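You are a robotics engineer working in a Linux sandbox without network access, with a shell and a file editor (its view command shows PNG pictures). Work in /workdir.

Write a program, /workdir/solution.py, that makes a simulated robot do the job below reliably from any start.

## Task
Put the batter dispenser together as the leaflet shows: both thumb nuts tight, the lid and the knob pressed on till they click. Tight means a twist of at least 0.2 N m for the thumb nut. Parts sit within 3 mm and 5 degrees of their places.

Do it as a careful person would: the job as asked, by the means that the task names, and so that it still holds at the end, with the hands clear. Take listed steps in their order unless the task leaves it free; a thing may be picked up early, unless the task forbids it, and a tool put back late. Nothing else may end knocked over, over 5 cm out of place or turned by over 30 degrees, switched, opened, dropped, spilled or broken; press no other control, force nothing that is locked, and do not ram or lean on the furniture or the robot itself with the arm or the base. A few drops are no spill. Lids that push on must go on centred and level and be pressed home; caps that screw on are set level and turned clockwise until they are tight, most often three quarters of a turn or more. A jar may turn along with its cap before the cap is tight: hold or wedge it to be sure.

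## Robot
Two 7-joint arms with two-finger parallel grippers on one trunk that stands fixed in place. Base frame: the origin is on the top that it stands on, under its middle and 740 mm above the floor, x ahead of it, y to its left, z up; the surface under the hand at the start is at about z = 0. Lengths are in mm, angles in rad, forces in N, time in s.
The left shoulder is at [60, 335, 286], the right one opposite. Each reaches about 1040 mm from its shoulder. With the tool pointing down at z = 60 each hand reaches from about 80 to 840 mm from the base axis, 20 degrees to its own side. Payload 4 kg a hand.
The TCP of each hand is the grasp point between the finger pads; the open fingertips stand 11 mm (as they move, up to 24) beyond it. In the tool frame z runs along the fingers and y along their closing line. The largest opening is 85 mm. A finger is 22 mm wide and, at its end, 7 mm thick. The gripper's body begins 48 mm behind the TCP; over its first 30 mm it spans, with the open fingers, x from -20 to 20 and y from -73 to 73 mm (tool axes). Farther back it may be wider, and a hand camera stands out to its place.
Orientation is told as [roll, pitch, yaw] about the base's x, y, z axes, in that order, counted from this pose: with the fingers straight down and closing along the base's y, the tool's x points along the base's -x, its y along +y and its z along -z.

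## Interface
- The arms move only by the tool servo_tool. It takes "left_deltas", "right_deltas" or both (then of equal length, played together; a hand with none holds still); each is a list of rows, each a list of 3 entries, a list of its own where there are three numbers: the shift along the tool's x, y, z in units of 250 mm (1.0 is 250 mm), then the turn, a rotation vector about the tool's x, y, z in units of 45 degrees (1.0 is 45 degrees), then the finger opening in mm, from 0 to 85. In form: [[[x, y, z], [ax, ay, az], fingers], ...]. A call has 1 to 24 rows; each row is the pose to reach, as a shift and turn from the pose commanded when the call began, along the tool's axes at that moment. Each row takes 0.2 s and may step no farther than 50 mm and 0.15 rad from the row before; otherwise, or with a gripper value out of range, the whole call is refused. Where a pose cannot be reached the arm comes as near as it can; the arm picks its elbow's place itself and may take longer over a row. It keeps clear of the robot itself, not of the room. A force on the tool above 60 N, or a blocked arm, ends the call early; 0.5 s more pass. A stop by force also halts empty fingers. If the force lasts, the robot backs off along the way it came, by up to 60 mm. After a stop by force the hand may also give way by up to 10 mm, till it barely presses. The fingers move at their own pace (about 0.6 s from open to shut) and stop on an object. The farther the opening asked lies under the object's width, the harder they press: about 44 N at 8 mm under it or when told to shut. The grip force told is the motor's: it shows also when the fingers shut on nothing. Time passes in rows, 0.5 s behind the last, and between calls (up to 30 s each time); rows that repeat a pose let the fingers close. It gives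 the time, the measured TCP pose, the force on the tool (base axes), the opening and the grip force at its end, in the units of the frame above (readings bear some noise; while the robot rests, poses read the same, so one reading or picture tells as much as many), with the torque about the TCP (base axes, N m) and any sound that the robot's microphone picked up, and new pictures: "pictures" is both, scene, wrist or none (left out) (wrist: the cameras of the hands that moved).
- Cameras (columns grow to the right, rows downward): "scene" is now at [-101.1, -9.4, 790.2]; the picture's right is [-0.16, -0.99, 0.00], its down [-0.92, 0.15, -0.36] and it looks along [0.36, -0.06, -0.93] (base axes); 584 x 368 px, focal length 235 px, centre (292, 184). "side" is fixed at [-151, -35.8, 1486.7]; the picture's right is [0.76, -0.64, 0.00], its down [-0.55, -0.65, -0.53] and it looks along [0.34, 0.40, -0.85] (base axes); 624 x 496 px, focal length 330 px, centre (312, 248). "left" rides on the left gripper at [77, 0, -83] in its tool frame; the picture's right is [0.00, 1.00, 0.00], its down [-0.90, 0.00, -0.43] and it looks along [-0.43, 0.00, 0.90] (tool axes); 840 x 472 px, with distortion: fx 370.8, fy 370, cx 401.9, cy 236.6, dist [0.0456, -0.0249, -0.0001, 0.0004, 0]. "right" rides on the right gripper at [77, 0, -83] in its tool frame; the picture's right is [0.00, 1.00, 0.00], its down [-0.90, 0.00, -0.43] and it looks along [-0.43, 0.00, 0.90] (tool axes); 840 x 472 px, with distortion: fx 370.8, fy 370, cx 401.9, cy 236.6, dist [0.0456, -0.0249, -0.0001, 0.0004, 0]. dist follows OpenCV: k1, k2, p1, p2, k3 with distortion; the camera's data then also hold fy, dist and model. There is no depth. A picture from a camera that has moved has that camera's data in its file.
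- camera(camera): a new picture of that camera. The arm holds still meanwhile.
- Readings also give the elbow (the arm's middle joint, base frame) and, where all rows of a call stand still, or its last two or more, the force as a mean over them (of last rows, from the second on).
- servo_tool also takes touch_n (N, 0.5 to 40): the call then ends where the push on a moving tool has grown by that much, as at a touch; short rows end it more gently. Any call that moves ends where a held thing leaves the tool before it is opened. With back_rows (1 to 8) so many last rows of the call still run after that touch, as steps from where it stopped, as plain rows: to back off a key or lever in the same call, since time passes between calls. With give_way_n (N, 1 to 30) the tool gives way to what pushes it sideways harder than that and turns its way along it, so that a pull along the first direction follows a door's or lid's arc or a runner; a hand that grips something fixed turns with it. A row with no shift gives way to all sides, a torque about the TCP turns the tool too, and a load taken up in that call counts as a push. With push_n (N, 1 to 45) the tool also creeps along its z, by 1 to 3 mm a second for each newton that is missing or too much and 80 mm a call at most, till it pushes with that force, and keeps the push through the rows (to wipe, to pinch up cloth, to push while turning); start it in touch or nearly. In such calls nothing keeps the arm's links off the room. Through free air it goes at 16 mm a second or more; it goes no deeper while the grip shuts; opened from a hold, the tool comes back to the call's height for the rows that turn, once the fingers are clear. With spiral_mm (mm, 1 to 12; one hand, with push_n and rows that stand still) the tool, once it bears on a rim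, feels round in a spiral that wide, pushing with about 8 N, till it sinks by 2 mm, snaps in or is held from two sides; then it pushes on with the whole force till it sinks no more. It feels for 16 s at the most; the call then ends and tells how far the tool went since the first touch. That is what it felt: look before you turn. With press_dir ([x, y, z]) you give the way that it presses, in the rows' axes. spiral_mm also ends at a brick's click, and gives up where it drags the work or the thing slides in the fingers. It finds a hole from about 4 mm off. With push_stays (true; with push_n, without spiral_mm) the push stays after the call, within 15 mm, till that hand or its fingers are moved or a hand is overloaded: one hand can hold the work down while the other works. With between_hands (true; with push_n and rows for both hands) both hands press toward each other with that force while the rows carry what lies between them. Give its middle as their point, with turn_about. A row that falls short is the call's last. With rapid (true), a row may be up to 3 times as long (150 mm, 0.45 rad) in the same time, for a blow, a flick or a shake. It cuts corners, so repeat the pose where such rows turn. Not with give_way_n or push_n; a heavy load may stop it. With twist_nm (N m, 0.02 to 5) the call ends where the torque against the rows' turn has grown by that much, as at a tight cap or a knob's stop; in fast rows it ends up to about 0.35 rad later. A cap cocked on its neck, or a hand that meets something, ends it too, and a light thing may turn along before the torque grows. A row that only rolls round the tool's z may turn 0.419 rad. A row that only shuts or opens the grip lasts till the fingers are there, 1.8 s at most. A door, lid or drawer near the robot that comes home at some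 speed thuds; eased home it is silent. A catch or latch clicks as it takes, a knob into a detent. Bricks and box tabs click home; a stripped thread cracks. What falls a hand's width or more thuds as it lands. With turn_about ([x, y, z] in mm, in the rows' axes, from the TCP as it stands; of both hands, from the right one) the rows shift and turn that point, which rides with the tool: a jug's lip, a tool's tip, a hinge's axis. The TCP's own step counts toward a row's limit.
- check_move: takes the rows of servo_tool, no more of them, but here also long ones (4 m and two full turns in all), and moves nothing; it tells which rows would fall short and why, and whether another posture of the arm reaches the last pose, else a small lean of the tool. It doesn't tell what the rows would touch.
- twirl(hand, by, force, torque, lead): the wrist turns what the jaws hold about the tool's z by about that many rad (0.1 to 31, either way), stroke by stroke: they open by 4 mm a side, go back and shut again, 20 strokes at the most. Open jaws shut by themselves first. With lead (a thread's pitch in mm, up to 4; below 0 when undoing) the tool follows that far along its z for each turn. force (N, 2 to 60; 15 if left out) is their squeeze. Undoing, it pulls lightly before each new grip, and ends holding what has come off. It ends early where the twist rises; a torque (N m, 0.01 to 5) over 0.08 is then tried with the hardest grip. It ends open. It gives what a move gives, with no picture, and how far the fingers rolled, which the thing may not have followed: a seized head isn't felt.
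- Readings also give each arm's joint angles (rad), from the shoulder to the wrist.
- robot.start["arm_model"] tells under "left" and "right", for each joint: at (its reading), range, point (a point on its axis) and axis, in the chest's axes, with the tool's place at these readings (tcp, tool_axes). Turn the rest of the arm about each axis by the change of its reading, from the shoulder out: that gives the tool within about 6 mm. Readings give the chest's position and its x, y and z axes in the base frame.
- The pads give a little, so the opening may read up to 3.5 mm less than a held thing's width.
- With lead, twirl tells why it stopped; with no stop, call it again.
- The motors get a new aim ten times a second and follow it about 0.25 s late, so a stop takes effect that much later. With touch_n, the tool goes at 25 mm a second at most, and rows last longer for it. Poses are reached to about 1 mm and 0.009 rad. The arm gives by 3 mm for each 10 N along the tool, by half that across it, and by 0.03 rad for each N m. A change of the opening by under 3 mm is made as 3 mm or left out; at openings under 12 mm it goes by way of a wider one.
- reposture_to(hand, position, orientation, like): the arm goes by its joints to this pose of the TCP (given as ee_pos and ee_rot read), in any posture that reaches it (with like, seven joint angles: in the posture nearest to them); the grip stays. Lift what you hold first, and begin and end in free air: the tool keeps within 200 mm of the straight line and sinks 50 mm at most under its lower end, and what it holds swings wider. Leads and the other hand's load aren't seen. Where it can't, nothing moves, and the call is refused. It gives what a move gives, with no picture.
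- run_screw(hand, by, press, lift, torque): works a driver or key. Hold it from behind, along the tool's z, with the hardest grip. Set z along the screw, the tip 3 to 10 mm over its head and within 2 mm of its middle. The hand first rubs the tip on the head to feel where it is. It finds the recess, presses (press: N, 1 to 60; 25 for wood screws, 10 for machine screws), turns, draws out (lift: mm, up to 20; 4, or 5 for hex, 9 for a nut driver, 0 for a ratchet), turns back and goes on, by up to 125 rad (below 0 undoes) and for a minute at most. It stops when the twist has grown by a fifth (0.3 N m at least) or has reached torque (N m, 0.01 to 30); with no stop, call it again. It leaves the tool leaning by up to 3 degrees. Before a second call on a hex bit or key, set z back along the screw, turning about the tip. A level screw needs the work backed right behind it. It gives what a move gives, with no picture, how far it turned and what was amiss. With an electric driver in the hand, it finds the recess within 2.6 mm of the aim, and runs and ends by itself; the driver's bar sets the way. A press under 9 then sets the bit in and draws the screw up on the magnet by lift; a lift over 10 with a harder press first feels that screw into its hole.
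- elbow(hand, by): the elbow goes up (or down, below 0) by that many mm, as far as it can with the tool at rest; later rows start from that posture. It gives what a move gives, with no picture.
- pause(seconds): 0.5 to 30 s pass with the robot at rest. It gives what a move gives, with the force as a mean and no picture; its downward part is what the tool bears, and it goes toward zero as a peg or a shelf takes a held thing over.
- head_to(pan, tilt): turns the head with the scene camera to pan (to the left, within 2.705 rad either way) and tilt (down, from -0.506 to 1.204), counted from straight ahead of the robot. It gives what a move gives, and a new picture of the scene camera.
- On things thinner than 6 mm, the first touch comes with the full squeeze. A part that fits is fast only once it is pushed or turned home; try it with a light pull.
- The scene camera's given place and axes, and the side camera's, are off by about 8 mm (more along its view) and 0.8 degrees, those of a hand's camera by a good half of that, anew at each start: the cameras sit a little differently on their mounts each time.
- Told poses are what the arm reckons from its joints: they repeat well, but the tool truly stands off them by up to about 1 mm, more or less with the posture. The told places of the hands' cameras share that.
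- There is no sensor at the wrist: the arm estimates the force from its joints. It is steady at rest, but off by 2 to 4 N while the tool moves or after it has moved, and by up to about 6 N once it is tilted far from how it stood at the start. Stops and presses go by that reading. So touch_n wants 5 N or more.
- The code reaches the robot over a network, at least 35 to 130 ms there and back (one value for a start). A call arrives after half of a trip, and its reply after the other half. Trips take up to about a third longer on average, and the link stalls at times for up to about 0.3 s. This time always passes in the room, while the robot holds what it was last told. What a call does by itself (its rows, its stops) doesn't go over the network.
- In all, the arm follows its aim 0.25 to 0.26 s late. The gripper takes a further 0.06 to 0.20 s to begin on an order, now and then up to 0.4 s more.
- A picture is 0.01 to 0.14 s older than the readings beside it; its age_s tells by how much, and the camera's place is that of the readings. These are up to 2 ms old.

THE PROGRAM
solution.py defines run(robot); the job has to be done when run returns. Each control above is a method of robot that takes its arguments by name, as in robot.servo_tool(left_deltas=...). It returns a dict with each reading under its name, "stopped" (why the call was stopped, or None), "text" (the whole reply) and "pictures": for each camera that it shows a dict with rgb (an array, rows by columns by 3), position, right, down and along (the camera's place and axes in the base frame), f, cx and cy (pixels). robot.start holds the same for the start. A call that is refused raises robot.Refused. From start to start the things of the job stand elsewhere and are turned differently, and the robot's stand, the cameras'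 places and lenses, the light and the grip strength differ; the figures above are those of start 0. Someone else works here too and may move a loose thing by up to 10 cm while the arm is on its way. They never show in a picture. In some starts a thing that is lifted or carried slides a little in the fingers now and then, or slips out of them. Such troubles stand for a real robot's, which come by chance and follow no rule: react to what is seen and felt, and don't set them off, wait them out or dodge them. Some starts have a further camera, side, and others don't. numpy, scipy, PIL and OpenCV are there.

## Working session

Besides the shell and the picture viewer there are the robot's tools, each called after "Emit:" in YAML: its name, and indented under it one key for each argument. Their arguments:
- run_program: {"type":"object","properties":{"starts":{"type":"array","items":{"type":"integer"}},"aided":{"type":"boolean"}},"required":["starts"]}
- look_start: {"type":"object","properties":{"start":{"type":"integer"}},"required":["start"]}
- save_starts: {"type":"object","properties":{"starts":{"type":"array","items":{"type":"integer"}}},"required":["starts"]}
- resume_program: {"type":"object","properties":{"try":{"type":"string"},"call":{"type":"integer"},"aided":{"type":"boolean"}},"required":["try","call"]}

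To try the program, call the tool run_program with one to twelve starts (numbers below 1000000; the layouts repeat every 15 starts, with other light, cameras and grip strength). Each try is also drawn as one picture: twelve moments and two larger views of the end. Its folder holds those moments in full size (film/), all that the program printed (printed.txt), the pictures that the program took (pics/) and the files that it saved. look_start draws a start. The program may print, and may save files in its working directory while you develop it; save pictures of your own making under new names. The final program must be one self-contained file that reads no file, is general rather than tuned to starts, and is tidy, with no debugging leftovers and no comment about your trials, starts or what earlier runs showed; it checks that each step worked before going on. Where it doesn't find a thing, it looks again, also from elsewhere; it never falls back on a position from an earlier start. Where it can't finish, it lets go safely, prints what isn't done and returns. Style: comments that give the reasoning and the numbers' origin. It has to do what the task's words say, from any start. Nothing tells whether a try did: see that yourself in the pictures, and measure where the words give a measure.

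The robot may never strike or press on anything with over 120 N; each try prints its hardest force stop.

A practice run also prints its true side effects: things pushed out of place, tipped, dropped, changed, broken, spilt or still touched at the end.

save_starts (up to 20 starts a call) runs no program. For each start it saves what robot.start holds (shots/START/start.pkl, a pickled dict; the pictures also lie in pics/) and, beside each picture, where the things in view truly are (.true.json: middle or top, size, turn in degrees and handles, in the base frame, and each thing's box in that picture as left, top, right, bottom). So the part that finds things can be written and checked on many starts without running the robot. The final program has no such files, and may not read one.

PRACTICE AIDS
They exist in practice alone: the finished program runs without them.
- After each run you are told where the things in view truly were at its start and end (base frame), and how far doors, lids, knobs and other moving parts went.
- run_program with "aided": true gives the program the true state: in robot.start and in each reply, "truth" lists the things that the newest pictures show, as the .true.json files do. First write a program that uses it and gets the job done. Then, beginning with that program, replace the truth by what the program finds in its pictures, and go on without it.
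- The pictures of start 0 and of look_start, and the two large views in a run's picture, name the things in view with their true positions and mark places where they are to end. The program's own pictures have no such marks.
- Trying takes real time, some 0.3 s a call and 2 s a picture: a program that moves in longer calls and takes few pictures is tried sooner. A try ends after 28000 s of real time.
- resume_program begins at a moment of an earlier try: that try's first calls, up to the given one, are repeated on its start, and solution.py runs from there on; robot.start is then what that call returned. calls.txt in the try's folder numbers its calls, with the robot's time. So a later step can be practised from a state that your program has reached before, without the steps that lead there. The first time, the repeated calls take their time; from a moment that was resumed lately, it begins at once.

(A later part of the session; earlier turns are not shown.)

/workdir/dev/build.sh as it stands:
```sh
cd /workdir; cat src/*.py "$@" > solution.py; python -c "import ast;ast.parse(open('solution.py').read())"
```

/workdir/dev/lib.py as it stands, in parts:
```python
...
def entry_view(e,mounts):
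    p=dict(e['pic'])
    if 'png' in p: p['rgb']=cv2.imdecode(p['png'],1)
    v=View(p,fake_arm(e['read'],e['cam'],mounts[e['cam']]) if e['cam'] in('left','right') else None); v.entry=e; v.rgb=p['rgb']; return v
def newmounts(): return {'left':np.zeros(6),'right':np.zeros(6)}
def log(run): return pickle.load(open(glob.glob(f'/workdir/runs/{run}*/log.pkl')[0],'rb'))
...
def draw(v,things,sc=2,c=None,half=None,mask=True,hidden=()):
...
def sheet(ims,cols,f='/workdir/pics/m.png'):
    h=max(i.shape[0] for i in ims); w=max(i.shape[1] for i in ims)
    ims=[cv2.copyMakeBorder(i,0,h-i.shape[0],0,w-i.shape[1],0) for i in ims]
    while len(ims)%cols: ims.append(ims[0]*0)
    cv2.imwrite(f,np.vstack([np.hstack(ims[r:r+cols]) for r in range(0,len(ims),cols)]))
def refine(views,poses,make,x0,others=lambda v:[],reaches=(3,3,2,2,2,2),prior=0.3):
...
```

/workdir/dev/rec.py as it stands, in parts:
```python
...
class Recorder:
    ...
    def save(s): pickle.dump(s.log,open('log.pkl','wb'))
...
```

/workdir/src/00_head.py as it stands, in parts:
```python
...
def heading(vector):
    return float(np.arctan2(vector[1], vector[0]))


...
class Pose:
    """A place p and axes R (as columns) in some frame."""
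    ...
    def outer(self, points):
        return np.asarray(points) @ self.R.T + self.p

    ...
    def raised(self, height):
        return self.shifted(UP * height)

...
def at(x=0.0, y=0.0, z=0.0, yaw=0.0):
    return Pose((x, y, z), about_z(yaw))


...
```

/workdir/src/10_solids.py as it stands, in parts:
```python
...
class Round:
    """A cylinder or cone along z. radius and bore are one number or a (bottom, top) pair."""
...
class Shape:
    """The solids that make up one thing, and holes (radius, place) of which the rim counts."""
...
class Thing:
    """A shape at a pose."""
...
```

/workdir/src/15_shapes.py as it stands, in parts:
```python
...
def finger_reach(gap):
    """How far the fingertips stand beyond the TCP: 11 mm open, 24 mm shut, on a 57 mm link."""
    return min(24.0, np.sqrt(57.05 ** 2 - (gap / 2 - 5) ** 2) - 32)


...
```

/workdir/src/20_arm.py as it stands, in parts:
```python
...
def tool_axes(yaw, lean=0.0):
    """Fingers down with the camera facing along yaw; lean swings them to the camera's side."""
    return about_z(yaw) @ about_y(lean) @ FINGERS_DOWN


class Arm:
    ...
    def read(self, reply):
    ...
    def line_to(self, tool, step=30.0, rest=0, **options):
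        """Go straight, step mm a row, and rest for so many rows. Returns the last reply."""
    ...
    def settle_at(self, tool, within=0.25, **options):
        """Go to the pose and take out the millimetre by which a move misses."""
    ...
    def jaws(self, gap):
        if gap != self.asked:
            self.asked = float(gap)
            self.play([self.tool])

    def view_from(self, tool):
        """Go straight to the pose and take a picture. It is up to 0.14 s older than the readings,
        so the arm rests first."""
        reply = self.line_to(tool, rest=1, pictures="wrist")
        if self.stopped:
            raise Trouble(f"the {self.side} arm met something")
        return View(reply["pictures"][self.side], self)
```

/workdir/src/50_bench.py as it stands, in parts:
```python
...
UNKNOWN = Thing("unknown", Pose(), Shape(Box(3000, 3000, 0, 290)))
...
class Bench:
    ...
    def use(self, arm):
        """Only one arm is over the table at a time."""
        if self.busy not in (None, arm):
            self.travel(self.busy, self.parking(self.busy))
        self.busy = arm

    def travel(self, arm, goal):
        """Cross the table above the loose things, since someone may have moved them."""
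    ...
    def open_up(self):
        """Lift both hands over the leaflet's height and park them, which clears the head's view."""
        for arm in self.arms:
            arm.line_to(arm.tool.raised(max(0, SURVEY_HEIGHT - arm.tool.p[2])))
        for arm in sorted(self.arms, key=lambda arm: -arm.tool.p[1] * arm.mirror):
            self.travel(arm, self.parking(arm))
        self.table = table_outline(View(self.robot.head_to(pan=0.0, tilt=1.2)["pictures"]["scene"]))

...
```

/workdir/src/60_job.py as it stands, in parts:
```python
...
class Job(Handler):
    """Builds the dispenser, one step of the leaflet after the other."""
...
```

View /workdir/pics/m.png

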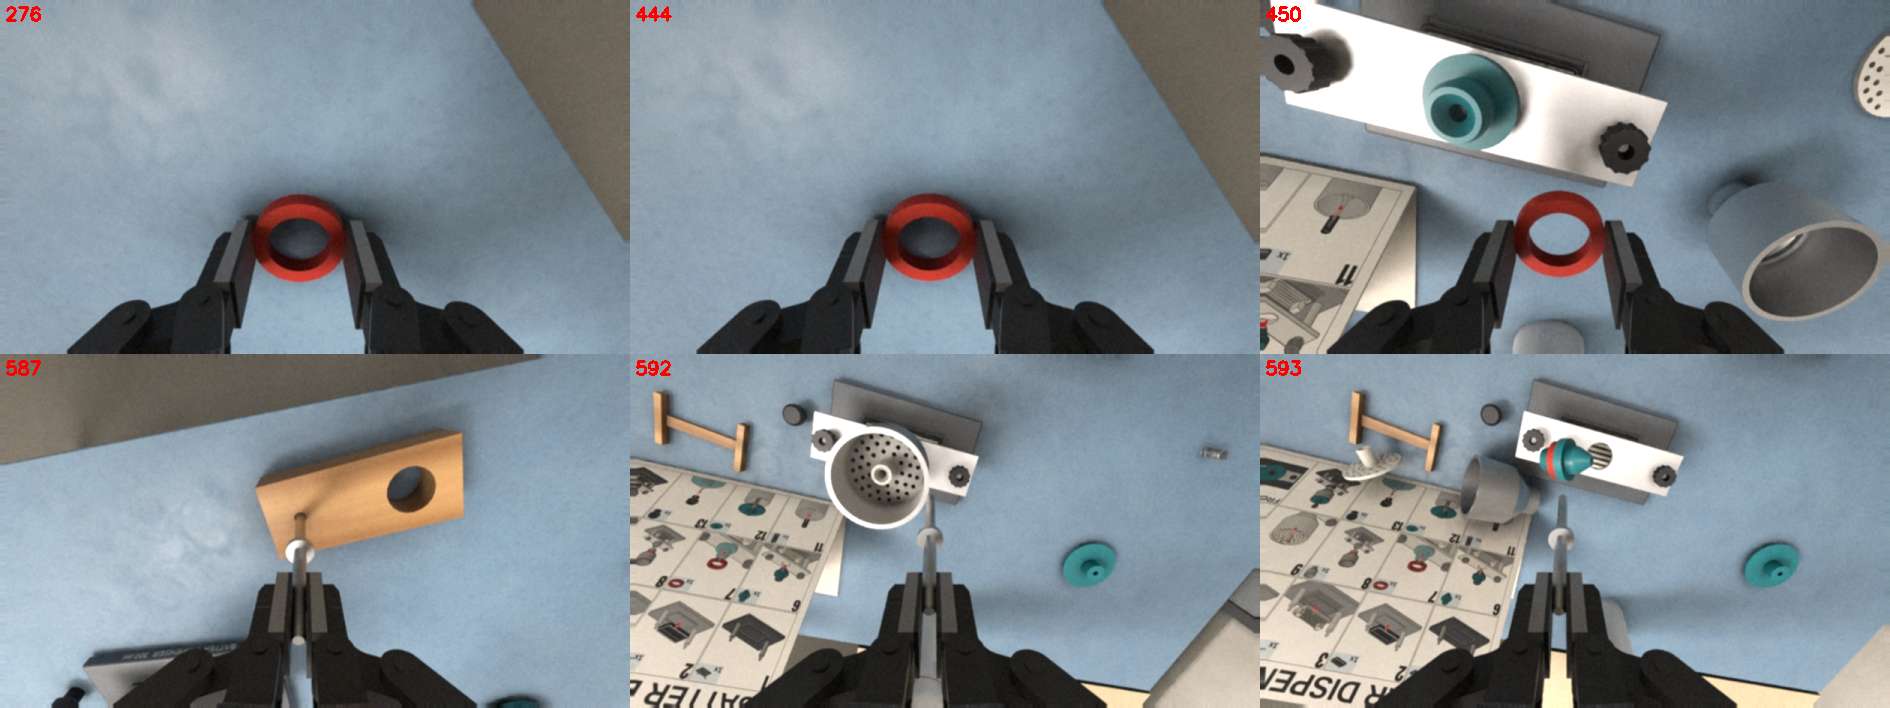

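```bash
cd /workdir && grep -n -i -A7 "ring" runs/00[5-9]_start0/printed.txt | grep -v -i "spring" | cut -c1-200 | head -70; cat dev/exp4.py | head -45
```

```text
runs/005_start0/printed.txt:27:ring t 144.9 pos [603.6, 132.9, 66.3] rot [-0.003, 0.009, 1.63] F [-1.8, 0.8, 1.1] M [-0.22, -0.34, 0.1] gap 85.1 grip 0.0 q [-0.141, 1.171, -1.138, 1.302, 1.049, 1.288,
runs/005_start0/printed.txt:28:ring t 152.1 pos [589.5, 113.2, 64.3] rot [-0.002, -0.424, 0.639] F [-0.6, -0.3, 3.0] M [-0.18, 0.04, -0.01] gap 85.1 grip 0.0 q [0.045, 1.126, -1.089, 1.562, 1.463, 1.3
runs/005_start0/printed.txt:29:ring t 158.2 pos [574.5, 116.5, 58.9] rot [-0.003, -0.636, 0.237] F [0.8, 1.2, 2.5] M [-0.38, 0.1, -0.01] gap 85.1 grip 0.1 q [0.014, 1.098, -1.054, 1.922, 1.845, 1.281,
runs/005_start0/printed.txt-30-   NOTE left hand out of reach, approached as far as the arm can: row 16 (row 16: joint 6, 7 at its end (1 is at the shoulder); short by 4.0 mm and 0.105 rad)
runs/005_start0/printed.txt-31-   NOTE left hand out of reach, approached as far as the arm can: row 1 (row 1: joint 6, 7 at its end (1 is at the shoulder); short by 34.0 mm and 0.122 rad)
runs/005_start0/printed.txt:32:ring t 164.7 pos [598.6, 100.7, 197.4] rot [0.009, 0.107, -0.957] F [0.8, 0.9, 0.2] M [-0.09, 0.02, 0.17] gap 85.1 grip 0.0 q [0.049, 1.346, -1.866, 0.955, 1.55, 2.047, 
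runs/005_start0/printed.txt-33-knob t 173.6 pos [702.7, 194.7, 75.1] rot [0.0, 0.009, 1.782] F [2.4, 0.5, 2.5] M [-0.15, 0.24, 0.18] gap 85.1 grip 0.2 q [-0.141, 1.312, -1.258, 0.876, 1.168, 1.499, 0.
runs/005_start0/printed.txt-34-knob t 179.7 pos [690.8, 172.8, 73.3] rot [0.0, -0.424, 0.777] F [0.5, 0.5, 2.2] M [-0.26, -0.01, 0.02] gap 85.1 grip 0.1 q [-0.035, 1.236, -1.152, 1.234, 1.513, 1.447, 
runs/005_start0/printed.txt-35-knob t 184.2 pos [676.7, 175.5, 68.0] rot [0.005, -0.639, 0.382] F [-1.2, 0.4, 2.3] M [-0.35, -0.09, 0.06] gap 85.1 grip 0.1 q [-0.115, 1.185, -1.108, 1.641, 1.831, 1.30
runs/005_start0/printed.txt-36-   NOTE left hand out of reach, approached as far as the arm can: row 13 (row 13: joint 7 at its end (1 is at the shoulder); short by 2.0 mm and 0.07 rad)
runs/005_start0/printed.txt-37-   NOTE left hand out of reach, approached as far as the arm can: row 1 (row 1: joint 7 at its end (1 is at the shoulder); short by 19.0 mm and 0.105 rad)
runs/005_start0/printed.txt-38-knob t 190.3 pos [700.0, 166.2, 196.6] rot [0.007, -0.025, -0.604] F [0.0, 0.0, 0.6] M [0.08, -0.1, 0.19] gap 85.1 grip 0.1 q [-0.023, 1.347, -1.89, 0.698, 1.681, 1.922,
runs/005_start0/printed.txt-39-rod t 195.5 pos [329.3, -92.2, 204.6] rot [0.002, 0.012, 1.031] F [-1.8, -0.4, 2.5] M [0.06, -0.45, 0.11] gap 85.1 grip 0.0 q [0.461, 0.742, -0.983, 1.449, 0.618, 1.276,
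--
runs/005_start0/printed.txt-51-lid t 278.9 pos [82.7, -92.5, 105.9] rot [0.004, 0.011, -2.522] F [0.1, 1.4, 2.6] M [-0.16, -0.14, 0.11] gap 85.1 grip 0.1 q [1.316, 0.555, -0.295, 1.868, 0.241, 0.756, 
runs/005_start0/printed.txt-52-lid t 283.8 pos [120.8, -88.4, 94.7] rot [-0.002, -0.431, -3.026] F [0.2, 0.7, 0.4] M [0.06, -0.03, 0.34] gap 85.1 grip 0.1 q [0.764, 0.726, -0.56, 1.819, -0.08, 0.787, 
runs/005_start0/printed.txt-53-lid t 288.6 pos [60.6, -90.8, 102.6] rot [-0.007, 0.267, 2.955] F [0.7, 0.1, 1.9] M [-0.11, 0.05, 0.11] gap 85.1 grip 0.0 q [1.518, 0.578, -0.347, 1.908, 0.642, 0.819, -
runs/005_start0/printed.txt-54-hopper t 293.5 pos [155.7, 122.3, 184.7] rot [-0.004, 0.009, -2.218] F [-0.4, 0.7, 1.7] M [-0.12, -0.14, 0.17] gap 85.1 grip 0.1 q [0.944, 0.003, -0.197, 2.309, 0.009, 0
runs/005_start0/printed.txt-55-hopper t 297.6 pos [208.9, 136.0, 163.7] rot [-0.007, -0.431, -2.719] F [0.3, -0.4, 1.6] M [0.16, -0.16, 0.14] gap 85.1 grip 0.0 q [0.632, 0.26, 0.178, 2.218, -0.442, 1.
runs/005_start0/printed.txt-56-hopper t 301.6 pos [131.2, 104.2, 185.7] rot [-0.004, 0.267, -3.016] F [-2.7, -1.0, 1.4] M [0.01, -0.41, 0.25] gap 85.1 grip 0.1 q [1.257, 0.049, -0.361, 2.309, 0.368, 0
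--
runs/007_start0/printed.txt:54:     truth seal ring [562.0, 90.0, 4.0] [0.0, 8.0] -49.0 180
runs/007_start0/printed.txt-55-   NOTE stopped in row 7 (left hand): the force on the tool changed by as much as was asked; the commanded pose now lies on the row's line, as far along as the tool got
runs/007_start0/printed.txt-56-down 118.3 t 582.4 pos [368.6, 146.8, 144.2] rot [-0.002, -0.007, 2.304] F [-0.2, 0.1, 2.2] M [0.0, -0.12, 0.19] gap 0.0 grip 33.3 q [0.506, 0.351, -0.038, 2.03, 0.024, 
runs/007_start0/printed.txt:57:     truth seal ring [562.0, 90.0, 4.0] [0.0, 8.0] -49.0 180
--
runs/008_start0/printed.txt:7:     truth seal ring [369.0, 145.0, 138.0] [134.0, 142.0] -64.0 0
runs/008_start0/printed.txt-8-   NOTE stopped in row 11 (left hand): the force on the tool changed by as much as was asked; the commanded pose now lies on the row's line, as far along as the tool got
runs/008_start0/printed.txt-9-down 120.3 t 579.5 pos [368.8, 145.8, 132.9] rot [-0.002, 0.005, 2.3] F [-0.2, 0.1, 3.2] M [0.03, -0.33, 0.16] gap 41.1 grip 6.4 q [0.522, 0.365, -0.016, 2.056, 0.009, 0.
runs/008_start0/printed.txt:10:     truth seal ring [369.0, 146.0, 113.0] [102.0, 123.0] -62.0 16
runs/008_start0/printed.txt-11-   jump 3.1 s err [ 0.16 -0.25  0.5 ] [-0.03 -0.   -0.02 -0.   -0.   -0.    0.01]
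runs/008_start0/printed.txt-12-at t 589.2 pos [163.7, 141.7, 103.8] rot [-0.002, -0.001, 2.601] F [-0.4, 1.2, 1.5] M [-0.21, -0.1, 0.25] gap 23.5 grip 0.1 q [1.021, 0.201, -0.049, 2.506, 0.026, 0.438,
runs/008_start0/printed.txt-13-grip t 590.4 pos [164.0, 141.6, 104.3] rot [0.002, -0.002, 2.601] F [-1.8, 1.7, 2.1] M [-0.29, -0.45, 0.21] gap 5.3 grip 42.1 q [1.009, 0.199, -0.052, 2.505, 0.017, 0.44
runs/008_start0/printed.txt-14-lifted t 592.2 pos [164.1, 141.4, 149.3] rot [-0.002, -0.002, 2.601] F [0.2, 2.3, -1.5] M [-0.17, -0.06, 0.08] gap 5.3 grip 41.4 q [1.0, 0.054, -0.063, 2.421, 0.007, 0.6
runs/008_start0/printed.txt-15-   jump 2.6 s err [0.36 0.15 0.  ] [ 0.01  0.    0.02 -0.   -0.    0.    0.01]
runs/008_start0/printed.txt-16-over t 598.8 pos [390.5, 181.7, 237.9] rot [0.005, 0.001, 2.599] F [-0.4, 0.5, -0.1] M [0.04, -0.16, 0.1] gap 5.3 grip 42.1 q [0.426, 0.204, 0.014, 1.866, -0.009, 1.07, 
runs/008_start0/printed.txt-17-     truth hopper [368.0, 147.0, 183.0] [133.0, 234.0] -139.0 1
--
runs/008_start0/printed.txt-49-down 233.0 t 672.4 pos [368.2, 146.1, 228.8] rot [-0.002, -0.004, 2.3] F [-0.5, 1.0, 2.8] M [-0.26, -0.16, 0.18] gap 14.7 grip 16.6 q [0.572, 0.211, 0.042, 1.89, -0.007,
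runs/008_start0/printed.txt-51-   jump 7.9 s err [-0.2 -0.4 -0.1] [-0.02  0.   -0.02 -0.    0.01  0.   -0.01]
runs/008_start0/printed.txt-52-at t 687.5 pos [80.0, -95.0, 37.4] rot [0.002, 0.002, -2.494] F [-0.1, 1.6, 1.6] M [-0.15, -0.05, 0.19] gap 44.0 grip 0.1 q [1.517, 0.672, -0.009, 1.922, 0.016, 0.548, -
runs/008_start0/printed.txt-53-grip t 688.6 pos [80.5, -95.1, 37.5] rot [0.002, 0.002, -2.494] F [-0.3, 1.0, 1.1] M [-0.08, -0.08, 0.21] gap 29.7 grip 44.0 q [1.517, 0.672, -0.009, 1.922, 0.016, 0.548
runs/008_start0/printed.txt-54-lifted t 690.2 pos [80.5, -95.3, 82.9] rot [0.002, 0.002, -2.494] F [-0.1, 0.5, 0.1] M [-0.1, -0.08, 0.07] gap 29.7 grip 44.0 q [1.517, 0.578, -0.007, 1.89, 0.01, 0.672,
runs/008_start0/printed.txt-55-   NOTE heard: thud
runs/008_start0/printed.txt-56-   NOTE stopped (left hand): the held thing left the tool; the commanded pose is now the measured one
runs/008_start0/printed.txt-57-   jump 3.4 s err [-181.3 -203.4    1. ] [ 0.7   0.11 -0.01 -0.14  0.    0.03 -1.8 ]
--
runs/008_start0/printed.txt:83:     truth seal ring [370.0, 146.0, 100.0] [96.0, 104.0] -66.0 0
runs/008_start0/printed.txt-84-     truth hopper [371.0, 146.0, 154.0] [104.0, 204.0] -140.0 0
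runs/008_start0/printed.txt-85-     truth strainer [372.0, 148.0, 172.0] [128.0, 216.0] 161.0 39
runs/008_start0/printed.txt-86-     truth valve rod [327.0, 315.0, 8.0] [-5.0, 20.0] -169.0 89
runs/008_start0/printed.txt-87-     truth thumb nut [308.0, 92.0, 95.0] [86.0, 104.0] 26.0 0
runs/008_start0/printed.txt-88-     truth hopper lid [190.0, -46.0, 17.0] [0.0, 33.0] 112.0 0
runs/008_start0/printed.txt-89-     truth lift knob [351.0, 157.0, 183.0] [160.0, 206.0] 71.0 57
runs/008_start0/printed.txt-90-     truth wooden rest [530.0, 349.0, 7.0] [0.0, 14.0] 45.0 0
--
runs/008_start0/printed.txt-93-     truth drying block [303.0, -99.0, 15.0] [0.0, 30.0] 36.0 0
--
runs/009_start0/printed.txt-47-   NOTE stopped in row 5 (left hand): the force on the tool changed by as much as was asked; the commanded pose now lies on the row's line, as far along as the tool got
runs/009_start0/printed.txt-48-down 223.0 t 765.1 pos [370.3, 147.2, 238.9] rot [-0.003, 0.0, 2.306] F [-0.3, -0.5, 3.1] M [0.03, -0.07, 0.12] gap 14.3 grip 16.4 q [0.583, 0.199, 0.059, 1.868, -0.009,
runs/009_start0/printed.txt-49-   NOTE the left tool went since the first touch: [-1.2, -1.2, -18.2]
runs/009_start0/printed.txt-50-   NOTE stopped in row 4 (left hand): it sank and bears again, or is held from two sides; the commanded pose is now the measured one
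runs/009_start0/printed.txt-51-spiral t 770.2 pos [369.8, 145.5, 220.3] rot [-0.019, -0.002, 2.302] F [-3.0, 0.2, 3.2] M [-0.07, -0.44, 0.24] gap 14.3 grip 20.8 q [0.592, 0.222, 0.052, 1.908, 0.009, 1
runs/009_start0/printed.txt-54-   jump 7.9 s err [0.3 0.  0. ] [-0.04  0.   -0.05 -0.    0.02  0.   -0.01]
runs/009_start0/printed.txt-55-at t 785.7 pos [80.2, -95.3, 38.3] rot [-0.003, -0.007, -2.498] F [0.0, 0.4, 1.1] M [-0.13, -0.03, 0.17] gap 44.9 grip 0.1 q [1.503, 0.67, -0.017, 1.922, 0.005, 0.55, -2
runs/009_start0/printed.txt-56-grip t 787.4 pos [80.2, -95.4, 38.6] rot [-0.003, -0.007, -2.498] F [0.4, 0.2, 1.0] M [-0.08, 0.03, 0.12] gap 29.7 grip 44.3 q [1.501, 0.67, -0.017, 1.92, 0.005, 0.552, 
runs/009_start0/printed.txt-57-lifted t 789.0 pos [80.2, -95.3, 83.9] rot [-0.003, -0.007, -2.498] F [0.1, 0.1, 1.5] M [-0.1, -0.07, 0.04] gap 29.7 grip 44.0 q [1.504, 0.576, -0.016, 1.89, 0.0, 0.674,
runs/009_start0/printed.txt-58-   jump 7.9 s err [ 0.2  0.3 -0.4] [ 0.06 -0.    0.08  0.   -0.01  0.    0.02]
runs/009_start0/printed.txt-59-over t 801.1 pos [370.0, 146.8, 304.6] rot [-0.003, -0.007, 2.298] F [-0.3, -0.3, 2.1] M [0.11, -0.15, 0.1] gap 29.7 grip 44.2 q [0.599, 0.143, 0.075, 1.714, -0.005, 1.2
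runs/009_start0/printed.txt-60-     truth hopper lid [370.0, 147.0, 282.0] [266.0, 299.0] 76.0 0
def tip(g): return min(24,11+np.sqrt(57.05**2-(g/2-5)**2)-43)
def tr(n):
    t=TRUTH[n]; print('     truth',n,t['centre'],t['foot_top_z'],t['yaw'],t['tilt'])
def pick(A,xy,z,yaw,open_,shut,h=200):
    A.move(A.p+[0,0,max(0,h-A.p[2])]); A.gap=open_
    jump(A,[xy[0],xy[1],h],down(yaw)); A.move([xy[0],xy[1],z+40],down(yaw),hold=1); A.move([xy[0],xy[1],z],down(yaw),step=15,hold=1); A.show('at')
    A.grip(shut); A.show('grip'); A.move(A.p+[0,0,45],step=15,hold=2); A.show('lifted'); A.snap('held')
def place(A,xy,z,yaw,open_,name,h=200,over=25,release=True):
    A.move(A.p+[0,0,max(0,h-A.p[2])])
    jump(A,[xy[0],xy[1],h],down(yaw)); A.move([xy[0],xy[1],z+over],down(yaw),hold=1); A.move([xy[0],xy[1],z+over],down(yaw),hold=2); A.show('over'); A.snap('over '+name); tr(name)
    A.move([xy[0],xy[1],z-4],down(yaw),step=3,touch_n=7); A.show('down %.1f'%z); 
    for k in range(3):
        if A.p[2]<z+3: break
        d=A.rows([(A.p,A.R,A.gap)]*4,push_n=10,spiral_mm=4); A.show('spiral'); A.snap('spiral'); tr(name)
    if release:
        A.grip(open_); A.move(A.p+[0,0,50],step=15); A.snap('after '+name); tr(name)
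def run(robot):
    L=Arm(robot,'left'); Rr=Arm(robot,'right'); rad=np.radians
    c=np.array([369,146.])
    L.snap('x')
    pick(L,(234,-229),12+24,1.5,36,0,h=280); place(L,c,36+154,2.3,26,'strainer',h=280,over=65)
    c=np.array([370,147.])
    pick(L,(340,-74),120+24,1.8,30,0,h=280); place(L,c,144+109,2.3,20,'valve rod',h=360,over=90)
    L.move(L.p+[0,0,30])
    pick(L,(212,-76),14+24,1.8,30,11,h=320); place(L,c,38+185,2.3,24,'spring',h=320,over=80)
    pick(L,(80,-95),14+24,-2.5,44,0,h=320); place(L,c,38+217,2.3,40,'hopper lid',h=320,over=50,release=False)
    for k in range(14):
        L.move(L.p+[0,0,-2],hold=2); L.show('step')
        if L.F[2]>40: break
    L.snap('x');tr('hopper lid')
    L.grip(44); L.move(L.p+[0,0,70]); L.snap('lid'); tr('hopper lid'); tr('valve rod')
    pick(L,(704,186),12+24,2.5,44,0,h=250); L.move(L.p+[0,0,150]); jump(L,[500,150,320],down(2.4)); place(L,c,36+250,2.3,40,'lift knob',h=320,over=25,release=False)
    for k in range(14):
        L.move(L.p+[0,0,-2],hold=2); L.show('step')
        if L.F[2]>40: break
    L.grip(44); L.move(L.p+[0,0,70]); L.snap('knob')
    for yaw,el in ((2.3,45),(-2,45)):
        p,R=view([369,146,170],yaw,rad(el),300); jump(L,p,R); L.snap('end')
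    for n in TRUTH: tr(n)
    savelog()
```

```bash
cd /workdir && python - <<'EOF'
exec(open('/workdir/dev/lib.py').read())
L=log('015_start10')
M={k:np.array(m) for k,m in L[-1]['state']['mounts'].items()}
V=[entry_view(e,M) for e in L if e['n'] in (579,580,581,587)]
print([v.entry['n'] for v in V])
blk=Thing('block',at(581,-433,0,np.radians(95)))
mk=lambda x:Shape(Round(x[0],0,x[1],place=at(x[5],x[6])),Round(x[2],x[3],x[4],place=at(x[5],x[6])))
x=refine(V,[at(577,-388)]*len(V),mk,[3.55,145.5,8,77.5,81,0,0],lambda v:[blk],reaches=(4,4,3,3,2,2,2),prior=0.1); print(x)
t=Thing('rod',at(577,-388),mk(x))
sheet([draw(v,[t],4,c=(577,-388,z),half=220,mask=False,hidden=[blk]) for z in (140,78) for v in V],len(V))
EOF
```

```text
[579, 580, 581, 587]
[  3.45 146.16   8.04  81.39  81.4    0.23  -0.06]
```

View /workdir/pics/m.png

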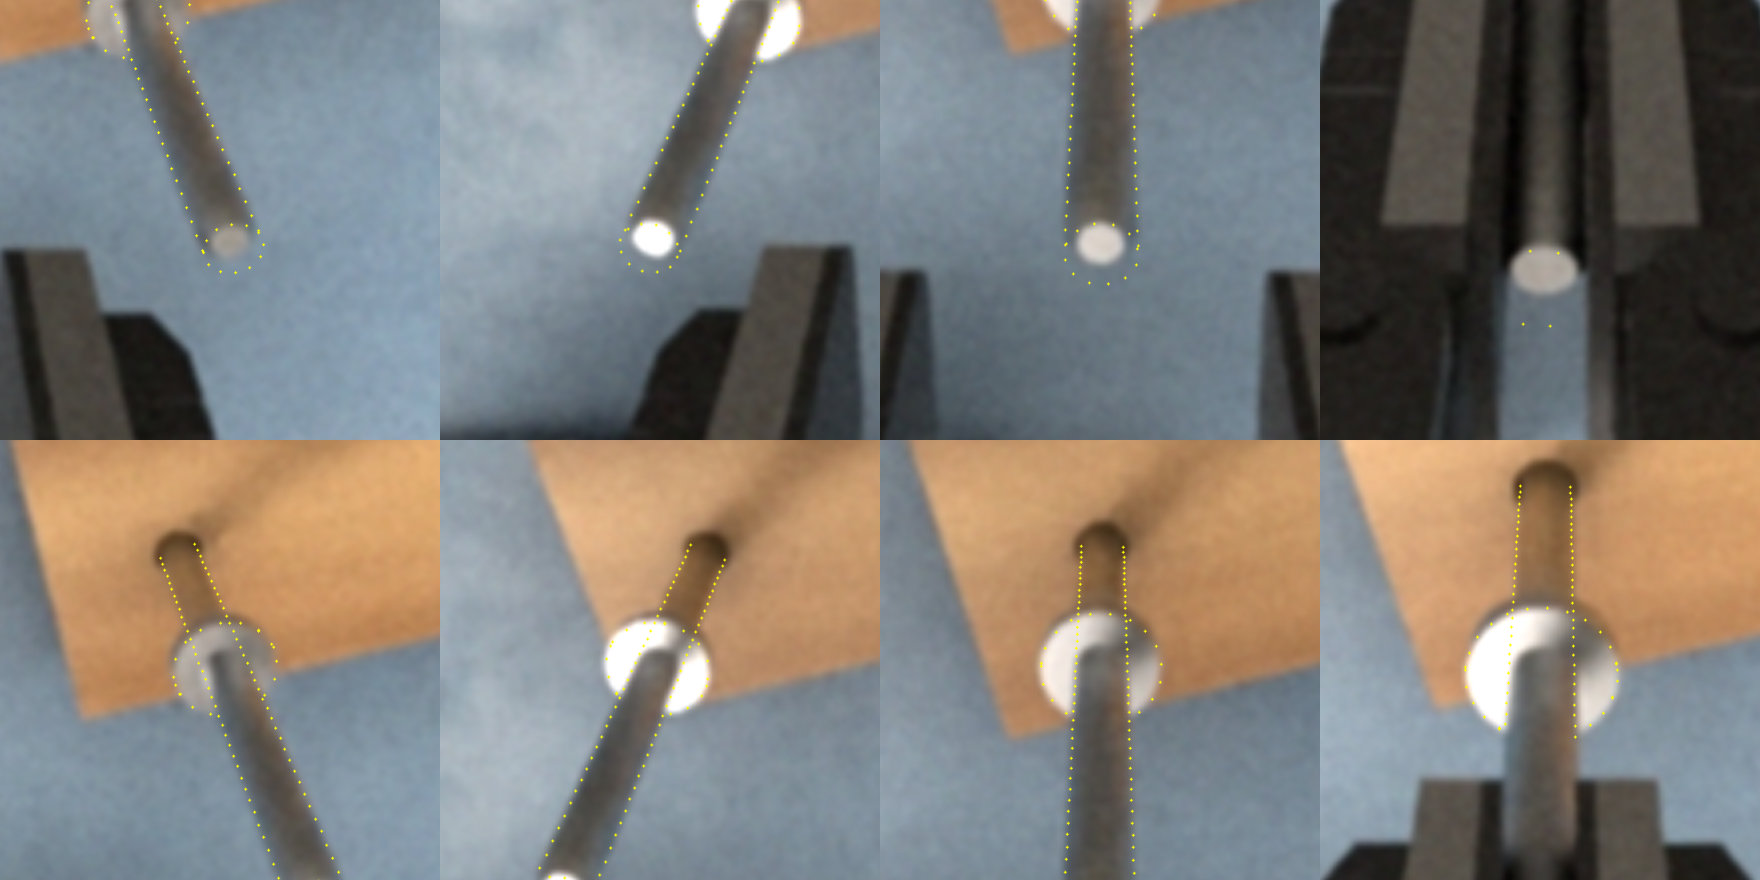

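```bash
cd /workdir && python - <<'EOF'
exec(open('/workdir/dev/lib.py').read())
L=log('015_start10')
M={k:np.array(m) for k,m in L[-1]['state']['mounts'].items()}
V=[entry_view(e,M) for e in L if e['n'] in (579,580,581,587)]
blk=Thing('block',at(581,-433,0,np.radians(95)))
mk=lambda x:Shape(Round(x[0],0,139,place=at(x[5],x[6])),Round((x[0],x[7]),139,x[1],place=at(x[5],x[6])),Round(x[2],x[3],x[4],place=at(x[5],x[6])))
x=refine(V,[at(577,-388)]*len(V),mk,[3.5,144,8,77.5,81.4,0,0,2.3],lambda v:[blk],reaches=(2,2,2,2,2),prior=0.3); print(x)
t=Thing('rod',at(577,-388),mk(x))
V2=[entry_view(e,M) for e in L if e['n'] in (592,596)]
a=[draw(v,[t],4,c=(577,-388,z),half=160,mask=False,hidden=[blk]) for z in (140,78) for v in V[1:]]
b=[draw(v,[],4,c=v.tool.outer((0,0,z)),half=160,mask=False) for v in V2 for z in (140,)]
sheet(a[:3]+b[:1]+a[3:]+b[1:],4)
EOF
cat > dev/exp5.py <<'EOF'
def run(robot):
    global REC
    REC=r=Recorder(robot); np.set_printoptions(suppress=True,precision=2,linewidth=200)
    job=r.job=Job(r)
    def true(n): return [t for t in r.truth if t['name']==n][0]
    try:
        job.open_up(); arm=job.arms[1]; job.use(arm)
        job.things=[Thing('leaflet',at(172,52,0,np.radians(89)))]
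        c=np.array([547,150.]); yaw=heading(np.r_[c,0]-arm.shoulder)+np.pi
        job.things.append(UNKNOWN); job.travel(arm,Pose((*c,380),tool_axes(yaw))); job.things.remove(UNKNOWN)
        for ask,tips in((38,1),(36,1),(34,1),(30,1),(39,1)):
            arm.jaws(56); arm.view_from(Pose((*c,70),tool_axes(yaw))); c=np.array(true('seal ring')['centre'][:2])
            arm.settle_at(Pose((*c,70),tool_axes(yaw))); arm.settle_at(Pose((*c,tips+finger_reach(ask)),tool_axes(yaw)),step=8)
            arm.jaws(ask); out=[]
            for dz,p in((0,0),(25,0),(0,10),(0,20)):
                if p: r.pause(seconds=p)
                arm.view_from(arm.tool.raised(dz)); t=true('seal ring')
                out.append('gap %.1f F %.1f dz %.1f %s tilt %d'%(arm.gap,r.last['right_grip_force'],t['centre'][2]-arm.tool.p[2],t['size'],t['tilt']))
            print(ask,r.n,' | '.join(out))
            arm.line_to(arm.tool.raised(-24.5),step=5)
    except Exception: traceback.print_exc()
    r.save()
EOF
sh dev/build.sh dev/rec.py dev/exp5.py
```

```text
[  3.49 144.44   7.99  78.19  81.45   0.26  -0.07   2.17]
```

View /workdir/pics/m.png

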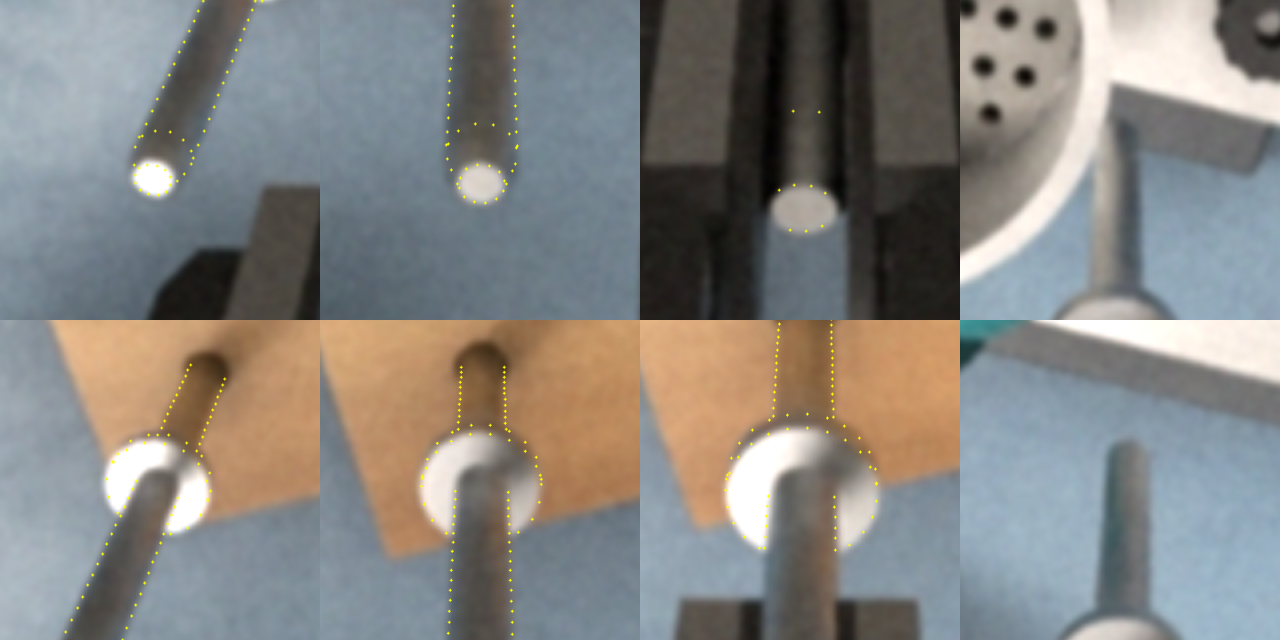

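Emit:
run_program:
  starts: [10]
  aided: true

```text
start 10: the program ran to its end; ended at 26 s after 10 calls; force stops 0; side effects: none; picture: runs/016_start10/film.png
truly, at the start (base frame, mm): dispenser stand middle [375.0, -231.0, 48.0], turned 88.0 degrees; drip tray middle [536.0, -187.0, 9.0], turned 138.0 degrees; drip grid middle [476.0, -31.0, 14.0], turned -80.0 degrees; bridge plate middle [332.0, 56.0, 18.0], turned 81.0 degrees; nozzle middle [491.0, -374.0, 30.0], turned 72.0 degrees; seal ring middle [547.0, 150.0, 4.0], turned -142.0 degrees; hopper middle [315.0, -461.0, 50.0], turned 108.0 degrees; strainer middle [457.0, -540.0, 14.0], turned 80.0 degrees; valve rod middle [577.0, -388.0, 72.0], turned 95.0 degrees; spring middle [468.0, -680.0, 16.0], turned -86.0 degrees; thumb nut middle [616.0, -29.0, 9.0], turned -106.0 degrees; thumb nut middle [446.0, 92.0, 9.0], turned -157.0 degrees; hopper lid middle [246.0, -594.0, 17.0], turned 15.0 degrees; lift knob middle [389.0, -81.0, 14.0], turned 85.0 degrees; drying block middle [581.0, -433.0, 15.0], turned 95.0 degrees; wooden rest middle [332.0, 56.0, 7.0], turned 81.0 degrees
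truly, at the end (base frame, mm): dispenser stand middle [375.0, -231.0, 48.0], turned 88.0 degrees; drip tray middle [536.0, -187.0, 9.0], turned 138.0 degrees; drip grid middle [476.0, -31.0, 14.0], turned -80.0 degrees; bridge plate middle [332.0, 56.0, 18.0], turned 81.0 degrees; nozzle middle [491.0, -374.0, 30.0], turned 72.0 degrees; seal ring middle [547.0, 150.0, 4.0], turned -142.0 degrees; hopper middle [315.0, -461.0, 50.0], turned 108.0 degrees; strainer middle [457.0, -540.0, 14.0], turned 80.0 degrees; valve rod middle [577.0, -388.0, 72.0], turned 95.0 degrees; spring middle [468.0, -680.0, 16.0], turned -86.0 degrees; thumb nut middle [616.0, -29.0, 9.0], turned -106.0 degrees; thumb nut middle [446.0, 92.0, 9.0], turned -157.0 degrees; hopper lid middle [246.0, -594.0, 17.0], turned 15.0 degrees; lift knob middle [389.0, -81.0, 14.0], turned 85.0 degrees
Traceback (most recent call last):
  File "solution.py", line 1750, in run
    job.things.append(UNKNOWN); job.travel(arm,Pose((*c,380),tool_axes(yaw))); job.things.remove(UNKNOWN)
                                ~~~~~~~~~~^^^^^^^^^^^^^^^^^^^^^^^^^^^^^^^^^^^
  File "solution.py", line 1112, in travel
    stops = route(arm, goal, self.obstacles(arm), lowest)
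  File "solution.py", line 1055, in route
    raise Trouble(f"no clear way for the {arm.side} arm")
<run_path>.Trouble: no clear way for the right arm
```

```bash
cd /workdir && sed -i 's/job.things.append(UNKNOWN); job.travel(arm,Pose((\*c,380),tool_axes(yaw))); job.things.remove(UNKNOWN)/job.things+=[Thing("rod",at(577,-388)),Thing("stand",at(375,-231,0,1.53))]; job.travel(arm,Pose((*c,120),tool_axes(yaw)))/' dev/exp5.py && sh dev/build.sh dev/rec.py dev/exp5.py
```

```text
(no output)
```

Emit:
run_program:
  starts: [10]
  aided: true

```text
start 10: the program ran to its end; ended at 279 s after 100 calls; force stops 0; side effects: bd seal is still touched; picture: runs/017_start10/film.png
truly, at the start (base frame, mm): dispenser stand middle [375.0, -231.0, 48.0], turned 88.0 degrees; drip tray middle [536.0, -187.0, 9.0], turned 138.0 degrees; drip grid middle [476.0, -31.0, 14.0], turned -80.0 degrees; bridge plate middle [332.0, 56.0, 18.0], turned 81.0 degrees; nozzle middle [491.0, -374.0, 30.0], turned 72.0 degrees; seal ring middle [547.0, 150.0, 4.0], turned -142.0 degrees; hopper middle [315.0, -461.0, 50.0], turned 108.0 degrees; strainer middle [457.0, -540.0, 14.0], turned 80.0 degrees; valve rod middle [577.0, -388.0, 72.0], turned 95.0 degrees; spring middle [468.0, -680.0, 16.0], turned -86.0 degrees; thumb nut middle [616.0, -29.0, 9.0], turned -106.0 degrees; thumb nut middle [446.0, 92.0, 9.0], turned -157.0 degrees; hopper lid middle [246.0, -594.0, 17.0], turned 15.0 degrees; lift knob middle [389.0, -81.0, 14.0], turned 85.0 degrees; drying block middle [581.0, -433.0, 15.0], turned 95.0 degrees; wooden rest middle [332.0, 56.0, 7.0], turned 81.0 degrees
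truly, at the end (base frame, mm): dispenser stand middle [375.0, -231.0, 48.0], turned 88.0 degrees; drip tray middle [536.0, -187.0, 9.0], turned 138.0 degrees; drip grid middle [476.0, -31.0, 14.0], turned -80.0 degrees; bridge plate middle [332.0, 56.0, 18.0], turned 81.0 degrees; nozzle middle [491.0, -374.0, 30.0], turned 72.0 degrees; seal ring middle [546.0, 153.0, 5.0], turned -154.0 degrees; hopper middle [315.0, -461.0, 50.0], turned 108.0 degrees; strainer middle [457.0, -540.0, 14.0], turned 80.0 degrees; valve rod middle [577.0, -388.0, 72.0], turned 95.0 degrees; spring middle [468.0, -680.0, 16.0], turned -86.0 degrees; thumb nut middle [616.0, -29.0, 9.0], turned -106.0 degrees; thumb nut middle [446.0, 92.0, 9.0], turned -157.0 degrees; hopper lid middle [246.0, -594.0, 17.0], turned 15.0 degrees; lift knob middle [389.0, -81.0, 14.0], turned 85.0 degrees; wooden rest middle [332.0, 56.0, 7.0], turned 81.0 degrees; leaflet middle [172.0, 52.0, 133.0], turned 89.0 degrees
38 31 gap 37.5 F 1.1 dz -20.9 [42.0, 42.0, 8.0] tilt 0 | gap 36.8 F 0.0 dz -37.1 [42.0, 42.0, 8.0] tilt 8 | gap 36.8 F 0.0 dz -46.0 [42.0, 42.0, 8.0] tilt 0 | gap 36.8 F 0.0 dz -46.0 [42.0, 42.0, 8.0] tilt 0
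36 49 gap 36.0 F 1.1 dz -20.4 [42.0, 42.0, 8.0] tilt 0 | gap 36.5 F 0.9 dz -21.4 [42.0, 42.0, 8.0] tilt 0 | gap 35.5 F 0.0 dz -44.5 [42.0, 42.0, 8.0] tilt 0 | gap 35.5 F 0.1 dz -44.5 [42.0, 42.0, 8.0] tilt 0
34 67 gap 34.5 F 1.6 dz -21.4 [42.0, 42.0, 8.0] tilt 0 | gap 34.5 F 1.9 dz -21.0 [42.0, 42.0, 8.0] tilt 0 | gap 34.5 F 1.4 dz -21.6 [42.0, 42.0, 8.0] tilt 0 | gap 34.5 F 1.2 dz -21.6 [42.0, 42.0, 8.0] tilt 0
30 85 gap 29.2 F 3.8 dz -21.7 [42.0, 42.0, 8.0] tilt 0 | gap 28.8 F 3.7 dz -21.2 [42.0, 42.0, 8.0] tilt 0 | gap 29.2 F 4.0 dz -21.2 [42.0, 42.0, 8.0] tilt 0 | gap 29.2 F 4.1 dz -21.2 [42.0, 42.0, 8.0] tilt 0
39 99 gap 39.5 F 1.6 dz -20.4 [42.0, 42.0, 8.0] tilt 0 | gap 39.2 F 1.3 dz -21.7 [42.0, 42.0, 8.0] tilt 0 | gap 38.8 F 0.1 dz -45.4 [42.0, 42.0, 8.0] tilt 0 | gap 38.8 F 0.1 dz -45.4 [42.0, 42.0, 8.0] tilt 0
```

```bash
cd /workdir && python - <<'EOF'
exec(open('/workdir/dev/lib.py').read())
L=log('017_start10'); M=newmounts()
V=[entry_view(e,M) for e in L if e['cam']=='right']
print([(v.entry['n'],v.entry['read']['right_finger_gap'],v.entry['read']['right_grip_force']) for v in V])
S=[v for i,v in enumerate(V) if i%5 in(1,2,4)]
ims=[cv2.resize(v.rgb[200:400,300:510,::-1],None,fx=1.7,fy=1.7,interpolation=cv2.INTER_CUBIC) for v in S]
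sheet([ims[3*c+r] for r in range(3) for c in range(5)],5)
EOF
cat runs/017_start10/diag.txt | cut -c1-200
```

```text
[(16, 56.0, 0.0), (26, 37.5, 1.1), (27, 36.8, 0.0), (29, 36.8, 0.0), (31, 36.8, 0.0), (34, 56.8, 0.0), (44, 36.0, 1.1), (45, 36.5, 0.9), (47, 35.5, 0.0), (49, 35.5, 0.1), (52, 55.5, 0.1), (62, 34.5, 1.6), (63, 34.5, 1.9), (65, 34.5, 1.4), (67, 34.5, 1.2), (70, 56.0, 0.1), (80, 29.2, 3.8), (81, 28.8, 3.7), (83, 29.2, 4.0), (85, 29.2, 4.1), (88, 55.5, 0.0), (94, 39.5, 1.6), (95, 39.2, 1.3), (97, 38.8, 0.1), (99, 38.8, 0.1)]
```

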